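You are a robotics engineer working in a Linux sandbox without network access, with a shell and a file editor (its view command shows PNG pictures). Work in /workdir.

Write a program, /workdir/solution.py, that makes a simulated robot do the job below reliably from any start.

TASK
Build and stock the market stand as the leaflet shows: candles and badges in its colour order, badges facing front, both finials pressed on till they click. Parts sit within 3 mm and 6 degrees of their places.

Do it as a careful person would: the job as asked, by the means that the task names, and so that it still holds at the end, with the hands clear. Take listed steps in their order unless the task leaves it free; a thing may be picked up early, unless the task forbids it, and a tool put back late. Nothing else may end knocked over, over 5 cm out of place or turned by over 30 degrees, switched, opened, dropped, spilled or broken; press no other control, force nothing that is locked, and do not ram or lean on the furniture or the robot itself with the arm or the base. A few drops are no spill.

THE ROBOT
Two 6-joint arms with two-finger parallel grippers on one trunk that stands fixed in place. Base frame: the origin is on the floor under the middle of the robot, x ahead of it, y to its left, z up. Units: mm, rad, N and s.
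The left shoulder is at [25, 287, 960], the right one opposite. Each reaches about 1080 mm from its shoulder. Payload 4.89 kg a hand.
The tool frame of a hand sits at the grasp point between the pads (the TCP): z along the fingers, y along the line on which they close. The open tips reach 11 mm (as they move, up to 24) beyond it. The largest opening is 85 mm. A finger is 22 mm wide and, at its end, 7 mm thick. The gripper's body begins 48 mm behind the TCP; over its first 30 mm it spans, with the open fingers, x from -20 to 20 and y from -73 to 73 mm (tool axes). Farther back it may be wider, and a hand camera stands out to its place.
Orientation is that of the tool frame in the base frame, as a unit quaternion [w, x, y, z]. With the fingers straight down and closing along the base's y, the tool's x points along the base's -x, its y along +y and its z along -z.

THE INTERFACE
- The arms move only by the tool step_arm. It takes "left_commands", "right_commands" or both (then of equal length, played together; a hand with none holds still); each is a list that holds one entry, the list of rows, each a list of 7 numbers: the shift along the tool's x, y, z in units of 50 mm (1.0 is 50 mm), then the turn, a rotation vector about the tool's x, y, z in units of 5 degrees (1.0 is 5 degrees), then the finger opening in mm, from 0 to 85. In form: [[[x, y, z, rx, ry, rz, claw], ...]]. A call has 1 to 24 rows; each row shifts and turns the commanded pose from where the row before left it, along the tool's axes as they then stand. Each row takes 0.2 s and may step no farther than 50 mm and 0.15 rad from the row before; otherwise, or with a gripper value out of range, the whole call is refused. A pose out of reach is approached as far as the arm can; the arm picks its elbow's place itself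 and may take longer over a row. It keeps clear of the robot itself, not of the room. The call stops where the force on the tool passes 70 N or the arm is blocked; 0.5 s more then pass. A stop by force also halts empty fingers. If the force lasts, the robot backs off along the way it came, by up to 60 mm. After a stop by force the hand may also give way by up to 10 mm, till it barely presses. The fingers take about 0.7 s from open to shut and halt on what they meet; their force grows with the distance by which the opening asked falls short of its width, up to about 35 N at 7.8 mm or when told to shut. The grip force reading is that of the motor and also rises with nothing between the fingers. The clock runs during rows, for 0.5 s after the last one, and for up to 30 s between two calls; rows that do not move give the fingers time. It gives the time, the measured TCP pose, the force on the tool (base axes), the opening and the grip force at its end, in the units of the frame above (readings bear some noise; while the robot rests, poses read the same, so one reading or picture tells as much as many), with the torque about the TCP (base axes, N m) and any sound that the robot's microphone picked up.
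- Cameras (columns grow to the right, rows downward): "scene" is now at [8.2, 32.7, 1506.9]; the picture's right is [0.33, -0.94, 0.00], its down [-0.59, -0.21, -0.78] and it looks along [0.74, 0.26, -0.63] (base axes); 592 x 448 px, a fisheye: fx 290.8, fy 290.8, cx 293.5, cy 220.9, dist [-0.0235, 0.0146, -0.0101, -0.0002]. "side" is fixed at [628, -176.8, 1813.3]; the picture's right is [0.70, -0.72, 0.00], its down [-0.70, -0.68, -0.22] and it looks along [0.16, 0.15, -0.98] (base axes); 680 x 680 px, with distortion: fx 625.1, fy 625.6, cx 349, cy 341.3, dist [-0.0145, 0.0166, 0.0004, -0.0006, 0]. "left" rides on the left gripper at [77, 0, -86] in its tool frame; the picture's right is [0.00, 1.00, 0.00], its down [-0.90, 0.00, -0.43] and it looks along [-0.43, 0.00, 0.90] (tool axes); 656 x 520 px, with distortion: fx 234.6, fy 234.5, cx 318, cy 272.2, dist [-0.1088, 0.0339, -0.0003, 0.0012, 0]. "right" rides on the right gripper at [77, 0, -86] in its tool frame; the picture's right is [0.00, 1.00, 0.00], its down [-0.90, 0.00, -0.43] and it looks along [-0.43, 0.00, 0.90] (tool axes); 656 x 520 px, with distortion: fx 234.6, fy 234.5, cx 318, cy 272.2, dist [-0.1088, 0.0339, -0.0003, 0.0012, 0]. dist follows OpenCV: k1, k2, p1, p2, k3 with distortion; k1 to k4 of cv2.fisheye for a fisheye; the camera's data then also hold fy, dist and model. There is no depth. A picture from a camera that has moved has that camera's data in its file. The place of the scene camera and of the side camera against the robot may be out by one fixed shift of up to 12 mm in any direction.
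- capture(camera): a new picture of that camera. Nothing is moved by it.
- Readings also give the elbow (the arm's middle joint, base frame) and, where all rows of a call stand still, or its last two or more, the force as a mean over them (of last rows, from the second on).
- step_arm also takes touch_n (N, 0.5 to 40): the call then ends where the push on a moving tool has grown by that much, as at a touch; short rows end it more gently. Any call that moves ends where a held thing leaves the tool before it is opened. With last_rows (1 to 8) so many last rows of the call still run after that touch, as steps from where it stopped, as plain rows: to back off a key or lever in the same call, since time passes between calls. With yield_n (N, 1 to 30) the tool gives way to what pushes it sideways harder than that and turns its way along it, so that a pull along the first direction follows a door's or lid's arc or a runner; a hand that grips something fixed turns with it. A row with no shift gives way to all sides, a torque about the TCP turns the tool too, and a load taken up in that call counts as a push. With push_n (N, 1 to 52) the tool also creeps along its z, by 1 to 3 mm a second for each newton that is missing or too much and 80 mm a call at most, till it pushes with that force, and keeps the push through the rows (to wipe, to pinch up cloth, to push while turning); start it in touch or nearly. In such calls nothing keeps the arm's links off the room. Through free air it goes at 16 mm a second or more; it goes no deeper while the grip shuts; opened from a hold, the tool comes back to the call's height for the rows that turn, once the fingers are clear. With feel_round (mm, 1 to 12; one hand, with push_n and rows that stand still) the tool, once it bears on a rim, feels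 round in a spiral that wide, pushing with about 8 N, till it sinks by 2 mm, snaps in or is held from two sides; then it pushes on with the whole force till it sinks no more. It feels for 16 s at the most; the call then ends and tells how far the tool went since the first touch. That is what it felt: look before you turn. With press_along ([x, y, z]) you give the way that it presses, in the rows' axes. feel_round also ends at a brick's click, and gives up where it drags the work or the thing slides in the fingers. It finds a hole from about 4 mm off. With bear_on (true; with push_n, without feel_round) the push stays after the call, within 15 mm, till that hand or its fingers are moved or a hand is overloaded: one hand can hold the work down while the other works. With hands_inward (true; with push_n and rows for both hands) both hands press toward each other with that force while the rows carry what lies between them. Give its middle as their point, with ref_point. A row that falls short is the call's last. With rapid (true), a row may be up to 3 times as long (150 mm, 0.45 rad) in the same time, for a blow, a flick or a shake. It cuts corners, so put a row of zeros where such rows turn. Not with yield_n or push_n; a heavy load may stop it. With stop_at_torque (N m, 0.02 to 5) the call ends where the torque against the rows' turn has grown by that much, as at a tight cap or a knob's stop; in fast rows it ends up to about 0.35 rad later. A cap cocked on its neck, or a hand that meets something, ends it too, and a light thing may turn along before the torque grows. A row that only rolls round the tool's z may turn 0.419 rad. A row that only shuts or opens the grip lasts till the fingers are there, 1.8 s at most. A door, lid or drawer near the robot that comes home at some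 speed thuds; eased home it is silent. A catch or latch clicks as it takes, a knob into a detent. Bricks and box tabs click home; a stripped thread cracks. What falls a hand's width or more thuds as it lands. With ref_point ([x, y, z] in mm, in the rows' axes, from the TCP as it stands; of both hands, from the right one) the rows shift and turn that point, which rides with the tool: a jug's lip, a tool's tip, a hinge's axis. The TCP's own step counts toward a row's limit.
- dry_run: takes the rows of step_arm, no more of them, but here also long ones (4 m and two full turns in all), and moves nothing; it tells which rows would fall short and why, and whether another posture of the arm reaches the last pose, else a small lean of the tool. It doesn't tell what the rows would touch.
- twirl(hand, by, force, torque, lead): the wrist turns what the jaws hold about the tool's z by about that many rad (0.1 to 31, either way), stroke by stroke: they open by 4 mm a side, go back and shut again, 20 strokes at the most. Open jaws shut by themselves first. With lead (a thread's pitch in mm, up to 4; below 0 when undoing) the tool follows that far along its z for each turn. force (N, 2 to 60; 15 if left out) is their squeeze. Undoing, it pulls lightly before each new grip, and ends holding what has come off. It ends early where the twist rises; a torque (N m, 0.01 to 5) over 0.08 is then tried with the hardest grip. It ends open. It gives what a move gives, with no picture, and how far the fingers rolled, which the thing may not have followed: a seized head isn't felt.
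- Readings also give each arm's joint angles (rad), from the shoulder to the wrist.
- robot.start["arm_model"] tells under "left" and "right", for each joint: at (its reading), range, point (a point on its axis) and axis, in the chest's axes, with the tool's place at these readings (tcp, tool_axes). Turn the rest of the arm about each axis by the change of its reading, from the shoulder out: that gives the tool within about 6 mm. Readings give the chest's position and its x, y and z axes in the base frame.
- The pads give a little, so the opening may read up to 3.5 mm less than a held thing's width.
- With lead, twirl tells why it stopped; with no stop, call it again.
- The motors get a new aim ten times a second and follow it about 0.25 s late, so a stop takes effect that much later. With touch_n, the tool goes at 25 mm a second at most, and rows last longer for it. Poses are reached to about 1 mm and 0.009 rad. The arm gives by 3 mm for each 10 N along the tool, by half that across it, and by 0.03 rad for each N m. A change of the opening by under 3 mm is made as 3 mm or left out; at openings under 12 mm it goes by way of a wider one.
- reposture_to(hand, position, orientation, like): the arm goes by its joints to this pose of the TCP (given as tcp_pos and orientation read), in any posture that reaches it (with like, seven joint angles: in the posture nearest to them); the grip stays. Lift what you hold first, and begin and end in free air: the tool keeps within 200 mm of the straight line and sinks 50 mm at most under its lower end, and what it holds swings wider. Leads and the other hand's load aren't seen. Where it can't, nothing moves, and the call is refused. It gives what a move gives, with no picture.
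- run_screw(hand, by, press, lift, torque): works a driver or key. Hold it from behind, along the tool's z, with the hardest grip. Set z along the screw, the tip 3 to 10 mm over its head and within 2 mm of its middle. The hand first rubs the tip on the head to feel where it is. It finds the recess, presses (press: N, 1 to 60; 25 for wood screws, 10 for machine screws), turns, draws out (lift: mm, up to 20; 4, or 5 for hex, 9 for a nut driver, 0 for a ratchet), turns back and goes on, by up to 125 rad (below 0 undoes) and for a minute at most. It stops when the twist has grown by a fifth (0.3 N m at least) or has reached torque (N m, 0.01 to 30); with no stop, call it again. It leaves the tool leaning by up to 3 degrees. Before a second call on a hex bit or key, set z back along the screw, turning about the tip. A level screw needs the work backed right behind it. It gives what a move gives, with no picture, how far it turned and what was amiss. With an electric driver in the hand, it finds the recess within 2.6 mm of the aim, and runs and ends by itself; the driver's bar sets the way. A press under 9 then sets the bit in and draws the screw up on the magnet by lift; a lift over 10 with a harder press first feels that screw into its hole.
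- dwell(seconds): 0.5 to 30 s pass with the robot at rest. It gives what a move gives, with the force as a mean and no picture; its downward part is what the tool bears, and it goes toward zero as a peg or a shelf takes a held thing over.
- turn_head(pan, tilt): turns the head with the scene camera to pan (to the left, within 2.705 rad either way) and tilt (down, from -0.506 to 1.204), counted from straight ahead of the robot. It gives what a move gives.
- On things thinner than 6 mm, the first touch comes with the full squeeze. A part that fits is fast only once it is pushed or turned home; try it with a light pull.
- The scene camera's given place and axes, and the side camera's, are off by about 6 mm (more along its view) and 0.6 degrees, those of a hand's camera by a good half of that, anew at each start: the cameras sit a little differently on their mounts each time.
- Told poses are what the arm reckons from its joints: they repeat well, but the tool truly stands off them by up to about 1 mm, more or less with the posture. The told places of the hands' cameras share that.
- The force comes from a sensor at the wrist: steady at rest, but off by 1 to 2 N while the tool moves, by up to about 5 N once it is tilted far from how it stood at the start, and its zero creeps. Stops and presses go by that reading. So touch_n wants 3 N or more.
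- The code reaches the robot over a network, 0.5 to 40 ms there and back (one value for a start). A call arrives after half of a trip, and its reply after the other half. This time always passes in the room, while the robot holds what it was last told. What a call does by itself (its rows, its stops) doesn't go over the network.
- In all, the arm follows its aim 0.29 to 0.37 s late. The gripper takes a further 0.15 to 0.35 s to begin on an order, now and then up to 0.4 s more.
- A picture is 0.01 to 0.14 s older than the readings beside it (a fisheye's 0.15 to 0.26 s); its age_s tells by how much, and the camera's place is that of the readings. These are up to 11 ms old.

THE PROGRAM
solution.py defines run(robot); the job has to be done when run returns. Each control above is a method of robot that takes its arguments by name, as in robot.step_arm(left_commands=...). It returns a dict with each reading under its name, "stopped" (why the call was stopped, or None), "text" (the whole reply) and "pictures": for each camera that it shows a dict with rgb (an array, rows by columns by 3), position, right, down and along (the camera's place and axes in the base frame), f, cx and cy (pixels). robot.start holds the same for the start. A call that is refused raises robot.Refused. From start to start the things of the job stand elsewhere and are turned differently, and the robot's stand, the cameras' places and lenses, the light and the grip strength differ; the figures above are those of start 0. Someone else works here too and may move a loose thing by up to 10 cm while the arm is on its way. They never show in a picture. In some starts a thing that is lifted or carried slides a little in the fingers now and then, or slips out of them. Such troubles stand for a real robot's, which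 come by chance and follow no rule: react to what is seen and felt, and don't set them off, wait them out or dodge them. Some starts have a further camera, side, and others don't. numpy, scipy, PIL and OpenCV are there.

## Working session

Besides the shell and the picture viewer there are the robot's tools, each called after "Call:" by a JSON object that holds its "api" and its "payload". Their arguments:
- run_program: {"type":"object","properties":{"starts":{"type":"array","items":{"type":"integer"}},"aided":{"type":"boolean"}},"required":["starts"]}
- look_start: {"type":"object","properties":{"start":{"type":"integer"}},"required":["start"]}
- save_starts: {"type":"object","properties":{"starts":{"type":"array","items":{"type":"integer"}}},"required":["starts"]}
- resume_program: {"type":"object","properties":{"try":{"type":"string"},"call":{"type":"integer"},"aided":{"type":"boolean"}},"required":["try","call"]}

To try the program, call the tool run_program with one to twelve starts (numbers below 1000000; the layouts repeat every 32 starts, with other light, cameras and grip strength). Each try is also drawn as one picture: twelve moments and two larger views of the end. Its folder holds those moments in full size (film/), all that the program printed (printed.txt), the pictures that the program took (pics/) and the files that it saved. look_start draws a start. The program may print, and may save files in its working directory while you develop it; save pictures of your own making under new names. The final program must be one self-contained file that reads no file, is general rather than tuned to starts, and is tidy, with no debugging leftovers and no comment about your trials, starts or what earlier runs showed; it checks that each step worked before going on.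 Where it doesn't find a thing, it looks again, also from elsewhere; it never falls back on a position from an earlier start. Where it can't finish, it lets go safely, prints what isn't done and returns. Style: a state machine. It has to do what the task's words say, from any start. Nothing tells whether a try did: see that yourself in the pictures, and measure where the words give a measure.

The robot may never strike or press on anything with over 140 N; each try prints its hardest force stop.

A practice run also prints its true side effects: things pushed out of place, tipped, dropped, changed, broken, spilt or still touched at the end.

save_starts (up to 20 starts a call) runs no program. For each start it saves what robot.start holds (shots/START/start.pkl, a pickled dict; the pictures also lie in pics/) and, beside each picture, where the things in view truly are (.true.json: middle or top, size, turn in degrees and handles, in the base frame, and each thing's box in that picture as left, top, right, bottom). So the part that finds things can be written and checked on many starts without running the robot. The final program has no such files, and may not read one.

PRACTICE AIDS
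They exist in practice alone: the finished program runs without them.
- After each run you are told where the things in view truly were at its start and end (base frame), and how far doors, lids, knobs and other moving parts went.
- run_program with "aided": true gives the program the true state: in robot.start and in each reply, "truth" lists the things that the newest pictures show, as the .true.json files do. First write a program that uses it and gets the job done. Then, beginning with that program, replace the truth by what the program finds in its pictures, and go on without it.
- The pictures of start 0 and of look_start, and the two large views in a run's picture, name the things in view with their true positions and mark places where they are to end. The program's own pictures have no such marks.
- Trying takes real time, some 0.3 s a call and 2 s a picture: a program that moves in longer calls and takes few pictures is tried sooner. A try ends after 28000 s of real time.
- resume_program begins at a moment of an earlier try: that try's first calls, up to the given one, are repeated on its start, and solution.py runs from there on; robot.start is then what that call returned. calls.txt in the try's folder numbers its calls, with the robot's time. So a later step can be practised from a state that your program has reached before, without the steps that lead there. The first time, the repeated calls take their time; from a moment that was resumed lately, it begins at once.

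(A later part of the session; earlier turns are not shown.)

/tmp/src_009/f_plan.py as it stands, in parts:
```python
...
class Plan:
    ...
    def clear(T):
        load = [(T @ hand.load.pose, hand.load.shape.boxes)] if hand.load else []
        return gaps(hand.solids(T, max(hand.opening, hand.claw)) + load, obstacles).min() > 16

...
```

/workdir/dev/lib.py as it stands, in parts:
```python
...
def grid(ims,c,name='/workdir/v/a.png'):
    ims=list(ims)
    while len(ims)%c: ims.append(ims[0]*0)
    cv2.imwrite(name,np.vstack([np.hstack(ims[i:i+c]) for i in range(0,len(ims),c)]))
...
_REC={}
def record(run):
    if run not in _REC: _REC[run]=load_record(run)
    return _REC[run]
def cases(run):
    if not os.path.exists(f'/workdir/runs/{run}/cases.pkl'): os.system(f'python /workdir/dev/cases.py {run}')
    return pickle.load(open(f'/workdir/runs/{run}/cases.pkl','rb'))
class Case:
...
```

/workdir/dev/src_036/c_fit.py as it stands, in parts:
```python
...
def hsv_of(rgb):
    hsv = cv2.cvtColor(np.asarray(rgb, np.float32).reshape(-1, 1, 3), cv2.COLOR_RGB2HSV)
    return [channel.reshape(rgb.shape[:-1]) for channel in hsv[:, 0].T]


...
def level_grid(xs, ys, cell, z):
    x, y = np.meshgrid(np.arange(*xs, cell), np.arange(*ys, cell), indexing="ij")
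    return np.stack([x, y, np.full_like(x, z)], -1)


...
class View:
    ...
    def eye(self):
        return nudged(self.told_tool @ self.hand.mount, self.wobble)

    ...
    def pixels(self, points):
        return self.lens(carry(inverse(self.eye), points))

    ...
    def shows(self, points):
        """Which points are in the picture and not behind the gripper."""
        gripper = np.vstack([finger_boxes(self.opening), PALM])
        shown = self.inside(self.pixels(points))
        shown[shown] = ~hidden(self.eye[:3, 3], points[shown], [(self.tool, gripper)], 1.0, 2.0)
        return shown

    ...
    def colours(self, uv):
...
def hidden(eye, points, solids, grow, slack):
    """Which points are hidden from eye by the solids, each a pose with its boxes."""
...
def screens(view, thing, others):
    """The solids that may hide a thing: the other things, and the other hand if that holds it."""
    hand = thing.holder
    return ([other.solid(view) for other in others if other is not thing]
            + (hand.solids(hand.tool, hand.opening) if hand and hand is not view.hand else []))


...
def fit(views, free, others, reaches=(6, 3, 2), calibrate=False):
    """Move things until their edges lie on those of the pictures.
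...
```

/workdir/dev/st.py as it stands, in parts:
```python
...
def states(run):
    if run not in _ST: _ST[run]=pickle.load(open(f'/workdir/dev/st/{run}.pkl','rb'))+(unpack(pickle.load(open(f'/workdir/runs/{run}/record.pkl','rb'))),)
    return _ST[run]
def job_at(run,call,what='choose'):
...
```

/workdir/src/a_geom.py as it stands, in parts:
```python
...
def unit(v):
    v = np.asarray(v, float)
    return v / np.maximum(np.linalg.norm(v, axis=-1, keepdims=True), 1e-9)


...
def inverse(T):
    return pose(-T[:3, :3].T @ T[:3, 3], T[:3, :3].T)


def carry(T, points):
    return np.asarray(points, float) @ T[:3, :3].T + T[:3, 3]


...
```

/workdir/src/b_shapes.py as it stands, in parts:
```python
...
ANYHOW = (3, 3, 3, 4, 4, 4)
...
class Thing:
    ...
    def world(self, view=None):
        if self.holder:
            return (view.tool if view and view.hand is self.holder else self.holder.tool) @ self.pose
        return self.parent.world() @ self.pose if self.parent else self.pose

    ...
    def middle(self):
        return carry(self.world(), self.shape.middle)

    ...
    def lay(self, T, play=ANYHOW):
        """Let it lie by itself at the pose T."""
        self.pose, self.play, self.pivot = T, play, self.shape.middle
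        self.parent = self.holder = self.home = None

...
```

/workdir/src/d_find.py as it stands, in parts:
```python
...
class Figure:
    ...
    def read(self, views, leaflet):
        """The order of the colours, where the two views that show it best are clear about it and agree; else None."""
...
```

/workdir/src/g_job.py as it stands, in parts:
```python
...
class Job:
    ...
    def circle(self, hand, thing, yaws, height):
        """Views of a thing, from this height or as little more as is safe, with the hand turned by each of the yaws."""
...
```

View /workdir/v/b.png

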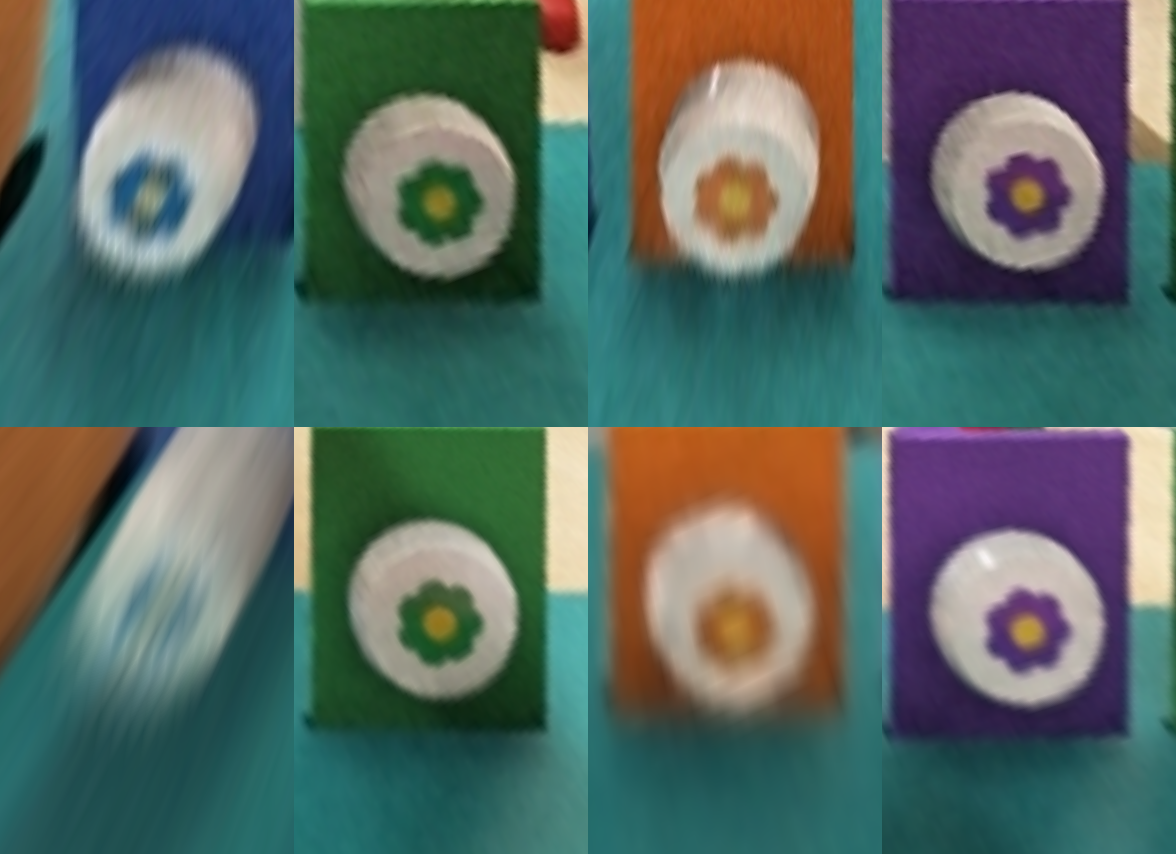

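View /workdir/v/a.png

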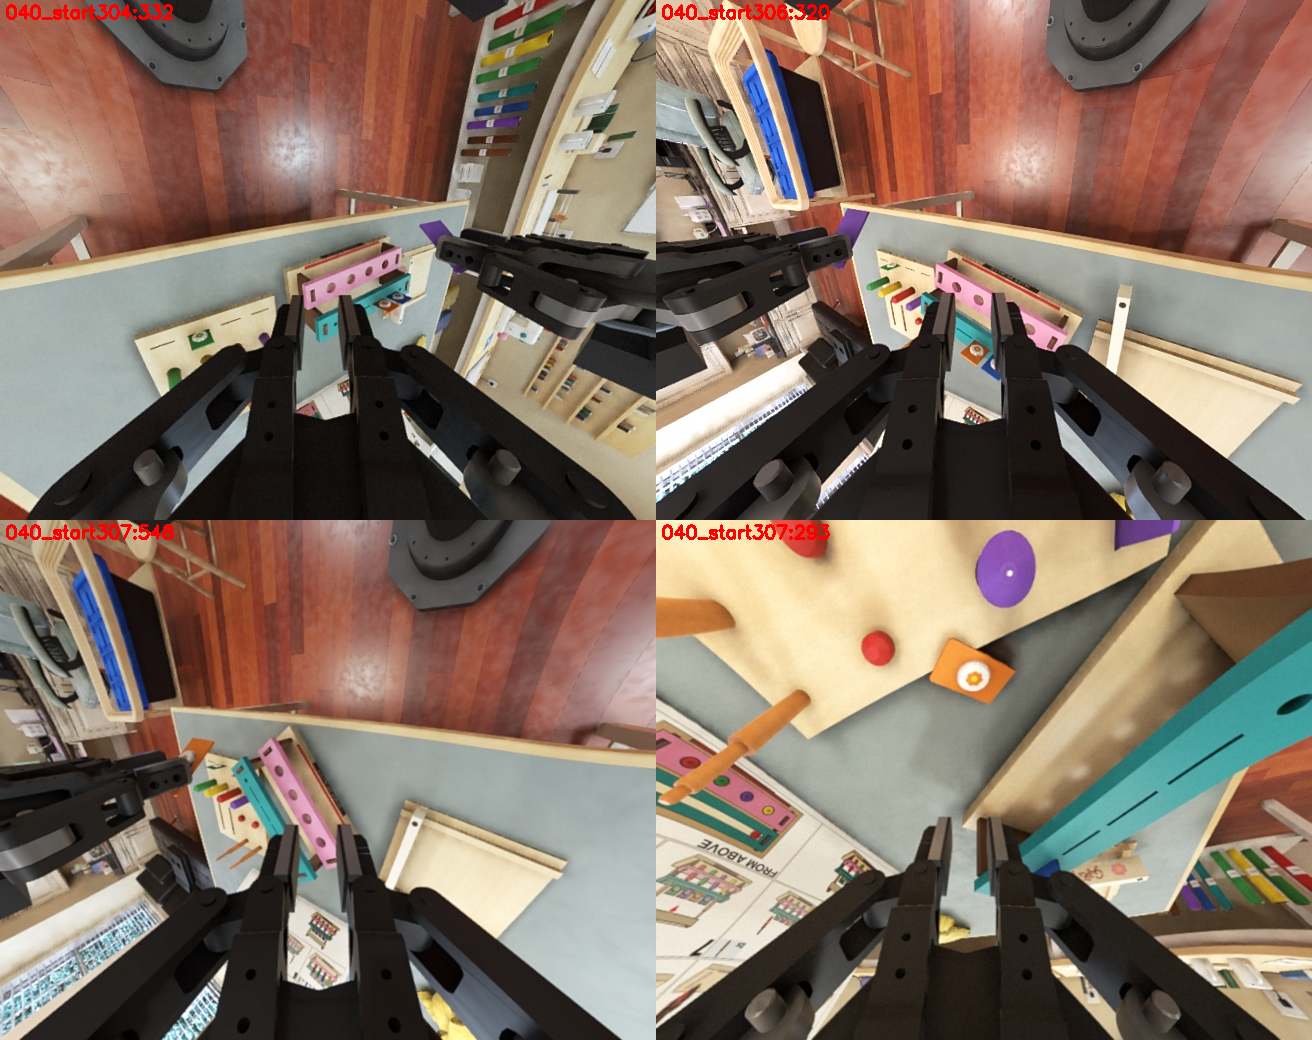

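```bash
cd /workdir && (python dev/states.py 040_start30{0,1,2,4,5,6} > /tmp/s1.txt & python dev/states.py 040_start3{07,08,09,10,11} > /tmp/s2.txt; wait) ; cat /tmp/s1.txt /tmp/s2.txt
```

```text
Still running in the background as job /tmp/bash_jobs.1000/7b59fe4a8e01 (pid 15984).
```

```bash
cd /workdir && cat > /tmp/t9.py <<'EOF'
exec(open('/workdir/dev/st.py').read())
def yellow_at(v,b,y):
    g=level_grid((16,40.1),(-10,10.1),.2,0.); P_=np.stack([g[...,1],g[...,2]+y,g[...,0]],-1)
    c=v.colours(v.pixels(carry(b.world(),P_))); h,s,val=hsv_of(c); w=((h>40)&(h<66)&(s>.5))*1.
    return (w[...,None]*g[...,:2]).sum((0,1))/max(w.sum(),1), w.sum()*.04
# upright badges: z of the yellow heart against the view's elevation gives both depth and height
A=[];B=[]
for run in ('036_start1037','036_start1043'):
    for c in cases(run):
        if len(c['views'])!=1 or c['who'][0]!='track': continue
        C=None
        for i,t in enumerate(c['things']):
            if t[0]=='badge' and i in c['free'] and t[1]!='orange':
                C=C or Case(run,c).fit(); b=C.things[i]; v=C.view
                pts=carry(b.world(),[(x,-1,z) for x in(-18,0,18) for z in(14,28,56)])
                if not v.shows(pts).all() or hidden(v.eye[:3,3],pts,screens(v,b,C.things),0,1).any(): continue
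                e=carry(inverse(b.world()),v.eye[:3,3])-(0,0,30)
                if -unit(e)[1]<.35 or np.linalg.norm(e)>260: continue
                (z,x),n=yellow_at(v,b,-5)
                if n>4: A.append((1,e[2]/-e[1],0,0)); B.append(z); A.append((0,0,1,e[0]/-e[1])); B.append(x)
A,B=np.array(A),np.array(B); s=np.linalg.lstsq(A,B,rcond=None)[0]; print(len(A)//2,s,np.std(A@s-B),np.percentile(B[::2],(5,50,95)),np.percentile(A[::2,1],(5,50,95)))
EOF
python /tmp/t9.py; cat /tmp/s1.txt /tmp/s2.txt
```

```text
14 [28.2  2.  -0.1  0.3] 0.4026922426296148 [29.3 29.8 31.5] [0.8 1.  1.4]
040_start300 34 {'calls': 1174, 't': 2026.4, 'pics': 244}
040_start301 66 {'calls': 1393, 't': 2665.1, 'pics': 307}
040_start307 23 {'calls': 1113, 't': 1641.6, 'pics': 221}
040_start308 43 {'calls': 1080, 't': 1914.6, 'pics': 244}
040_start309 39 {'calls': 884, 't': 1645.5, 'pics': 207}
```

```bash
cd /workdir && cat > /tmp/t10.py <<'EOF'
exec(open('/workdir/dev/st.py').read())
ims=[]
for f in sorted(glob.glob('/workdir/dev/st/*.pkl')):
    run=os.path.basename(f)[:-4]
    if not os.path.exists(f'/workdir/runs/{run}/record.pkl'): continue
    out=pickle.load(open(f,'rb'))[0]; n=0
    for a,c in zip(out,out[1:]):
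        t=c['things'][c['part']]
        if a['what']=='seek' and c['what']=='choose' and t[0]=='badge' and t[3] is None and t[2][2,1]<-.6 and n<1 and len(ims)<18:
            n+=1
            try: J,b=job_at(run,a['call'],'seek')
            except Exception as e: print(run,e); continue
            b.lay(t[2]); fit(J.seen,{b:ANYHOW},J.things,(4,3,2))
            def q(v): e=v.eye[:3,3]-b.middle(); return -(unit(e)@b.world()[:3,1])**3/np.linalg.norm(e)
            for v in sorted(J.seen,key=q)[-2:]:
                g=level_grid((-4,60.1),(-22,22.1),.2,0.)[::-1]; P_=np.stack([g[...,1],g[...,2]-1,g[...,0]],-1)
                im=np.clip(v.colours(v.pixels(carry(b.world(),P_))),0,255).astype(np.uint8)[:,:,::-1].copy()
                e=carry(inverse(b.world()),v.eye[:3,3])-(0,0,28); par=-4*e/-e[1]
                cv2.circle(im,(int((22+par[0])*5),int((32-par[2])*5)),60,(0,0,255)); cv2.circle(im,(int((22+par[0])*5),int((32-par[2])*5)),2,(0,0,255)); cv2.rectangle(im,(20,20),(200,300),(0,0,0))
                cv2.putText(im,f'{run} {np.linalg.norm(e):.0f}',(2,12),0,.4,(0,0,255)); ims.append(im)
            _REC.clear()
grid(ims,6)
EOF
python /tmp/t10.py
```

```text
(no output)
```

View /workdir/v/a.png

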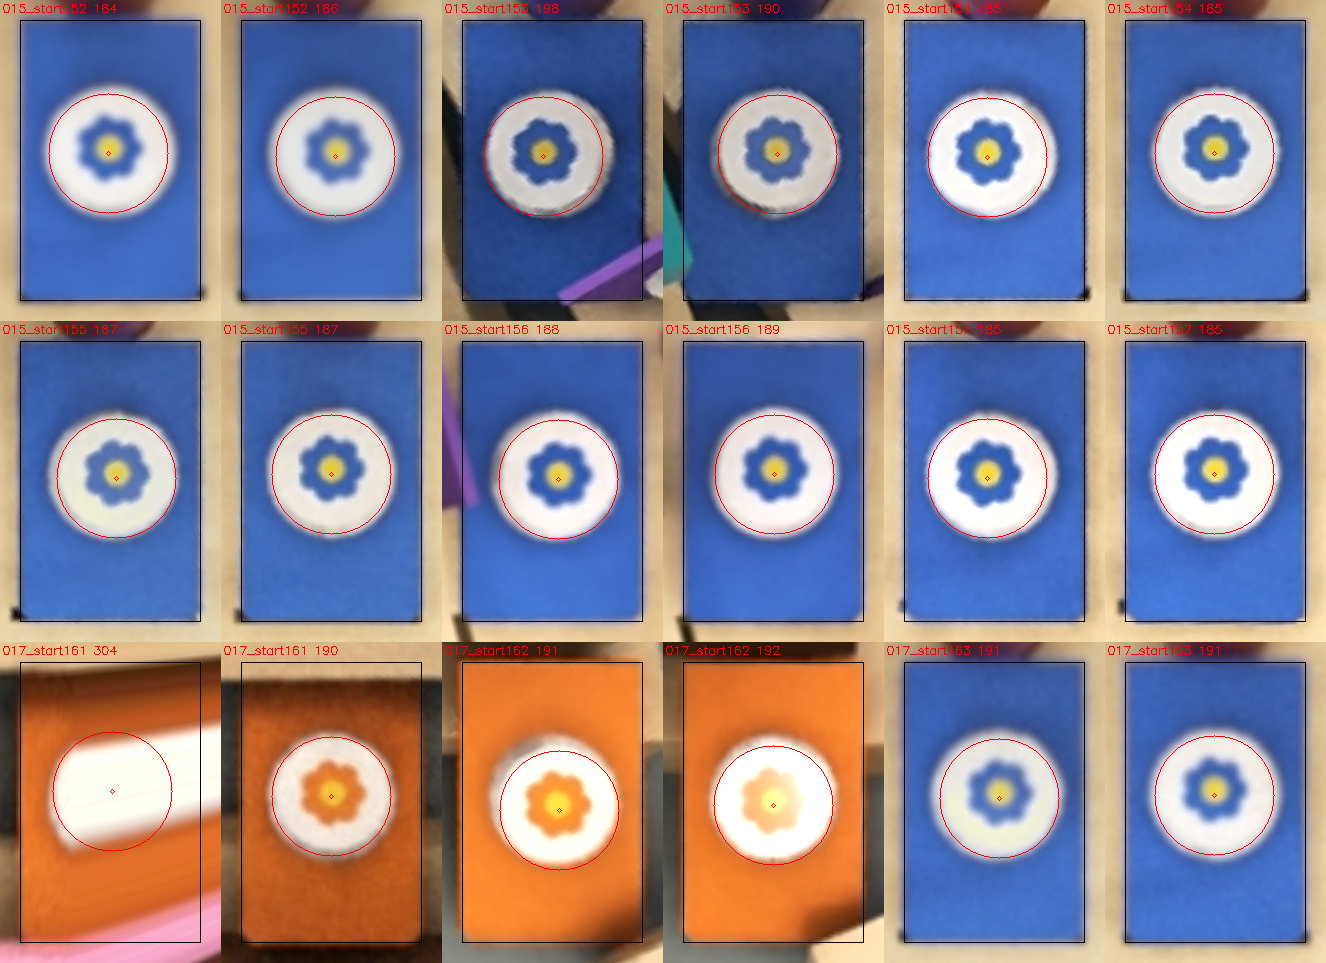

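```bash
cd /workdir; ls; wc -l src/*.py; cat build.sh; cat /tmp/s1.txt /tmp/s2.txt | tail; ls dev/st | tail -20; ps aux | grep python | head
```

```text
__pycache__
build.sh
dev
drop.sh
log.txt
pics
runs
sheet.py
shots
solution.py
src
start0
swap.py
tab.py
v
    97 src/a_geom.py
   311 src/b_shapes.py
   363 src/c_fit.py
   352 src/d_find.py
   181 src/e_arm.py
   460 src/f_plan.py
   770 src/g_job.py
  2534 total
#!/bin/bash
# build.sh [final | RUN CALL]
cd /workdir
if [ "$1" = final ]; then cat src/*.py | grep -v '#dev$' > solution.py
else cat src/*.py dev/tail.py > solution.py
  [ -n "$1" ] && sed -i "s/^RESUME = None/RESUME = ('$1', $2)/" solution.py
fi
python -m py_compile solution.py
040_start300 34 {'calls': 1174, 't': 2026.4, 'pics': 244}
040_start301 66 {'calls': 1393, 't': 2665.1, 'pics': 307}
040_start307 23 {'calls': 1113, 't': 1641.6, 'pics': 221}
040_start308 43 {'calls': 1080, 't': 1914.6, 'pics': 244}
040_start309 39 {'calls': 884, 't': 1645.5, 'pics': 207}
015_start157.pkl
017_start161.pkl
017_start162.pkl
017_start163.pkl
017_start164.pkl
019_start188.pkl
019_start189.pkl
023_start192.pkl
023_start194.pkl
023_start195.pkl
023_start197.pkl
023_start198.pkl
023_start199.pkl
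027_start213.pkl
036_start1027.pkl
040_start300.pkl
040_start301.pkl
040_start307.pkl
040_start308.pkl
040_start309.pkl
agent    16264  0.0  0.0   4320  2672 ?        S    22:51   0:00 grep python
```

```bash
cd /workdir; ./build.sh final && cp solution.py dev/final_041.py && rm -rf dev/src_041 && cp -r src dev/src_041; awk 'length>120' solution.py | head; grep -n "#dev\|RESUME\|open(" solution.py | head; wc solution.py; timeout 500 python dev/fake.py | tail -2
```

```text
  2498  15902 125505 solution.py
[0 0s p0] inspect [(1.0, 1), (1.0, 1), (1.0, 1), (1.0, 1), (1.0, 1), (1.0, 1), (1.0, 1), (1.0, 1), (1.0, 1), (1.0, 1), (1.0, 1), (1.0, 1), (1.0, 1), (1.0, 1), (1.0, 1), (1.0, 1), (1.0, 1)]
The stand is built and stocked.
```

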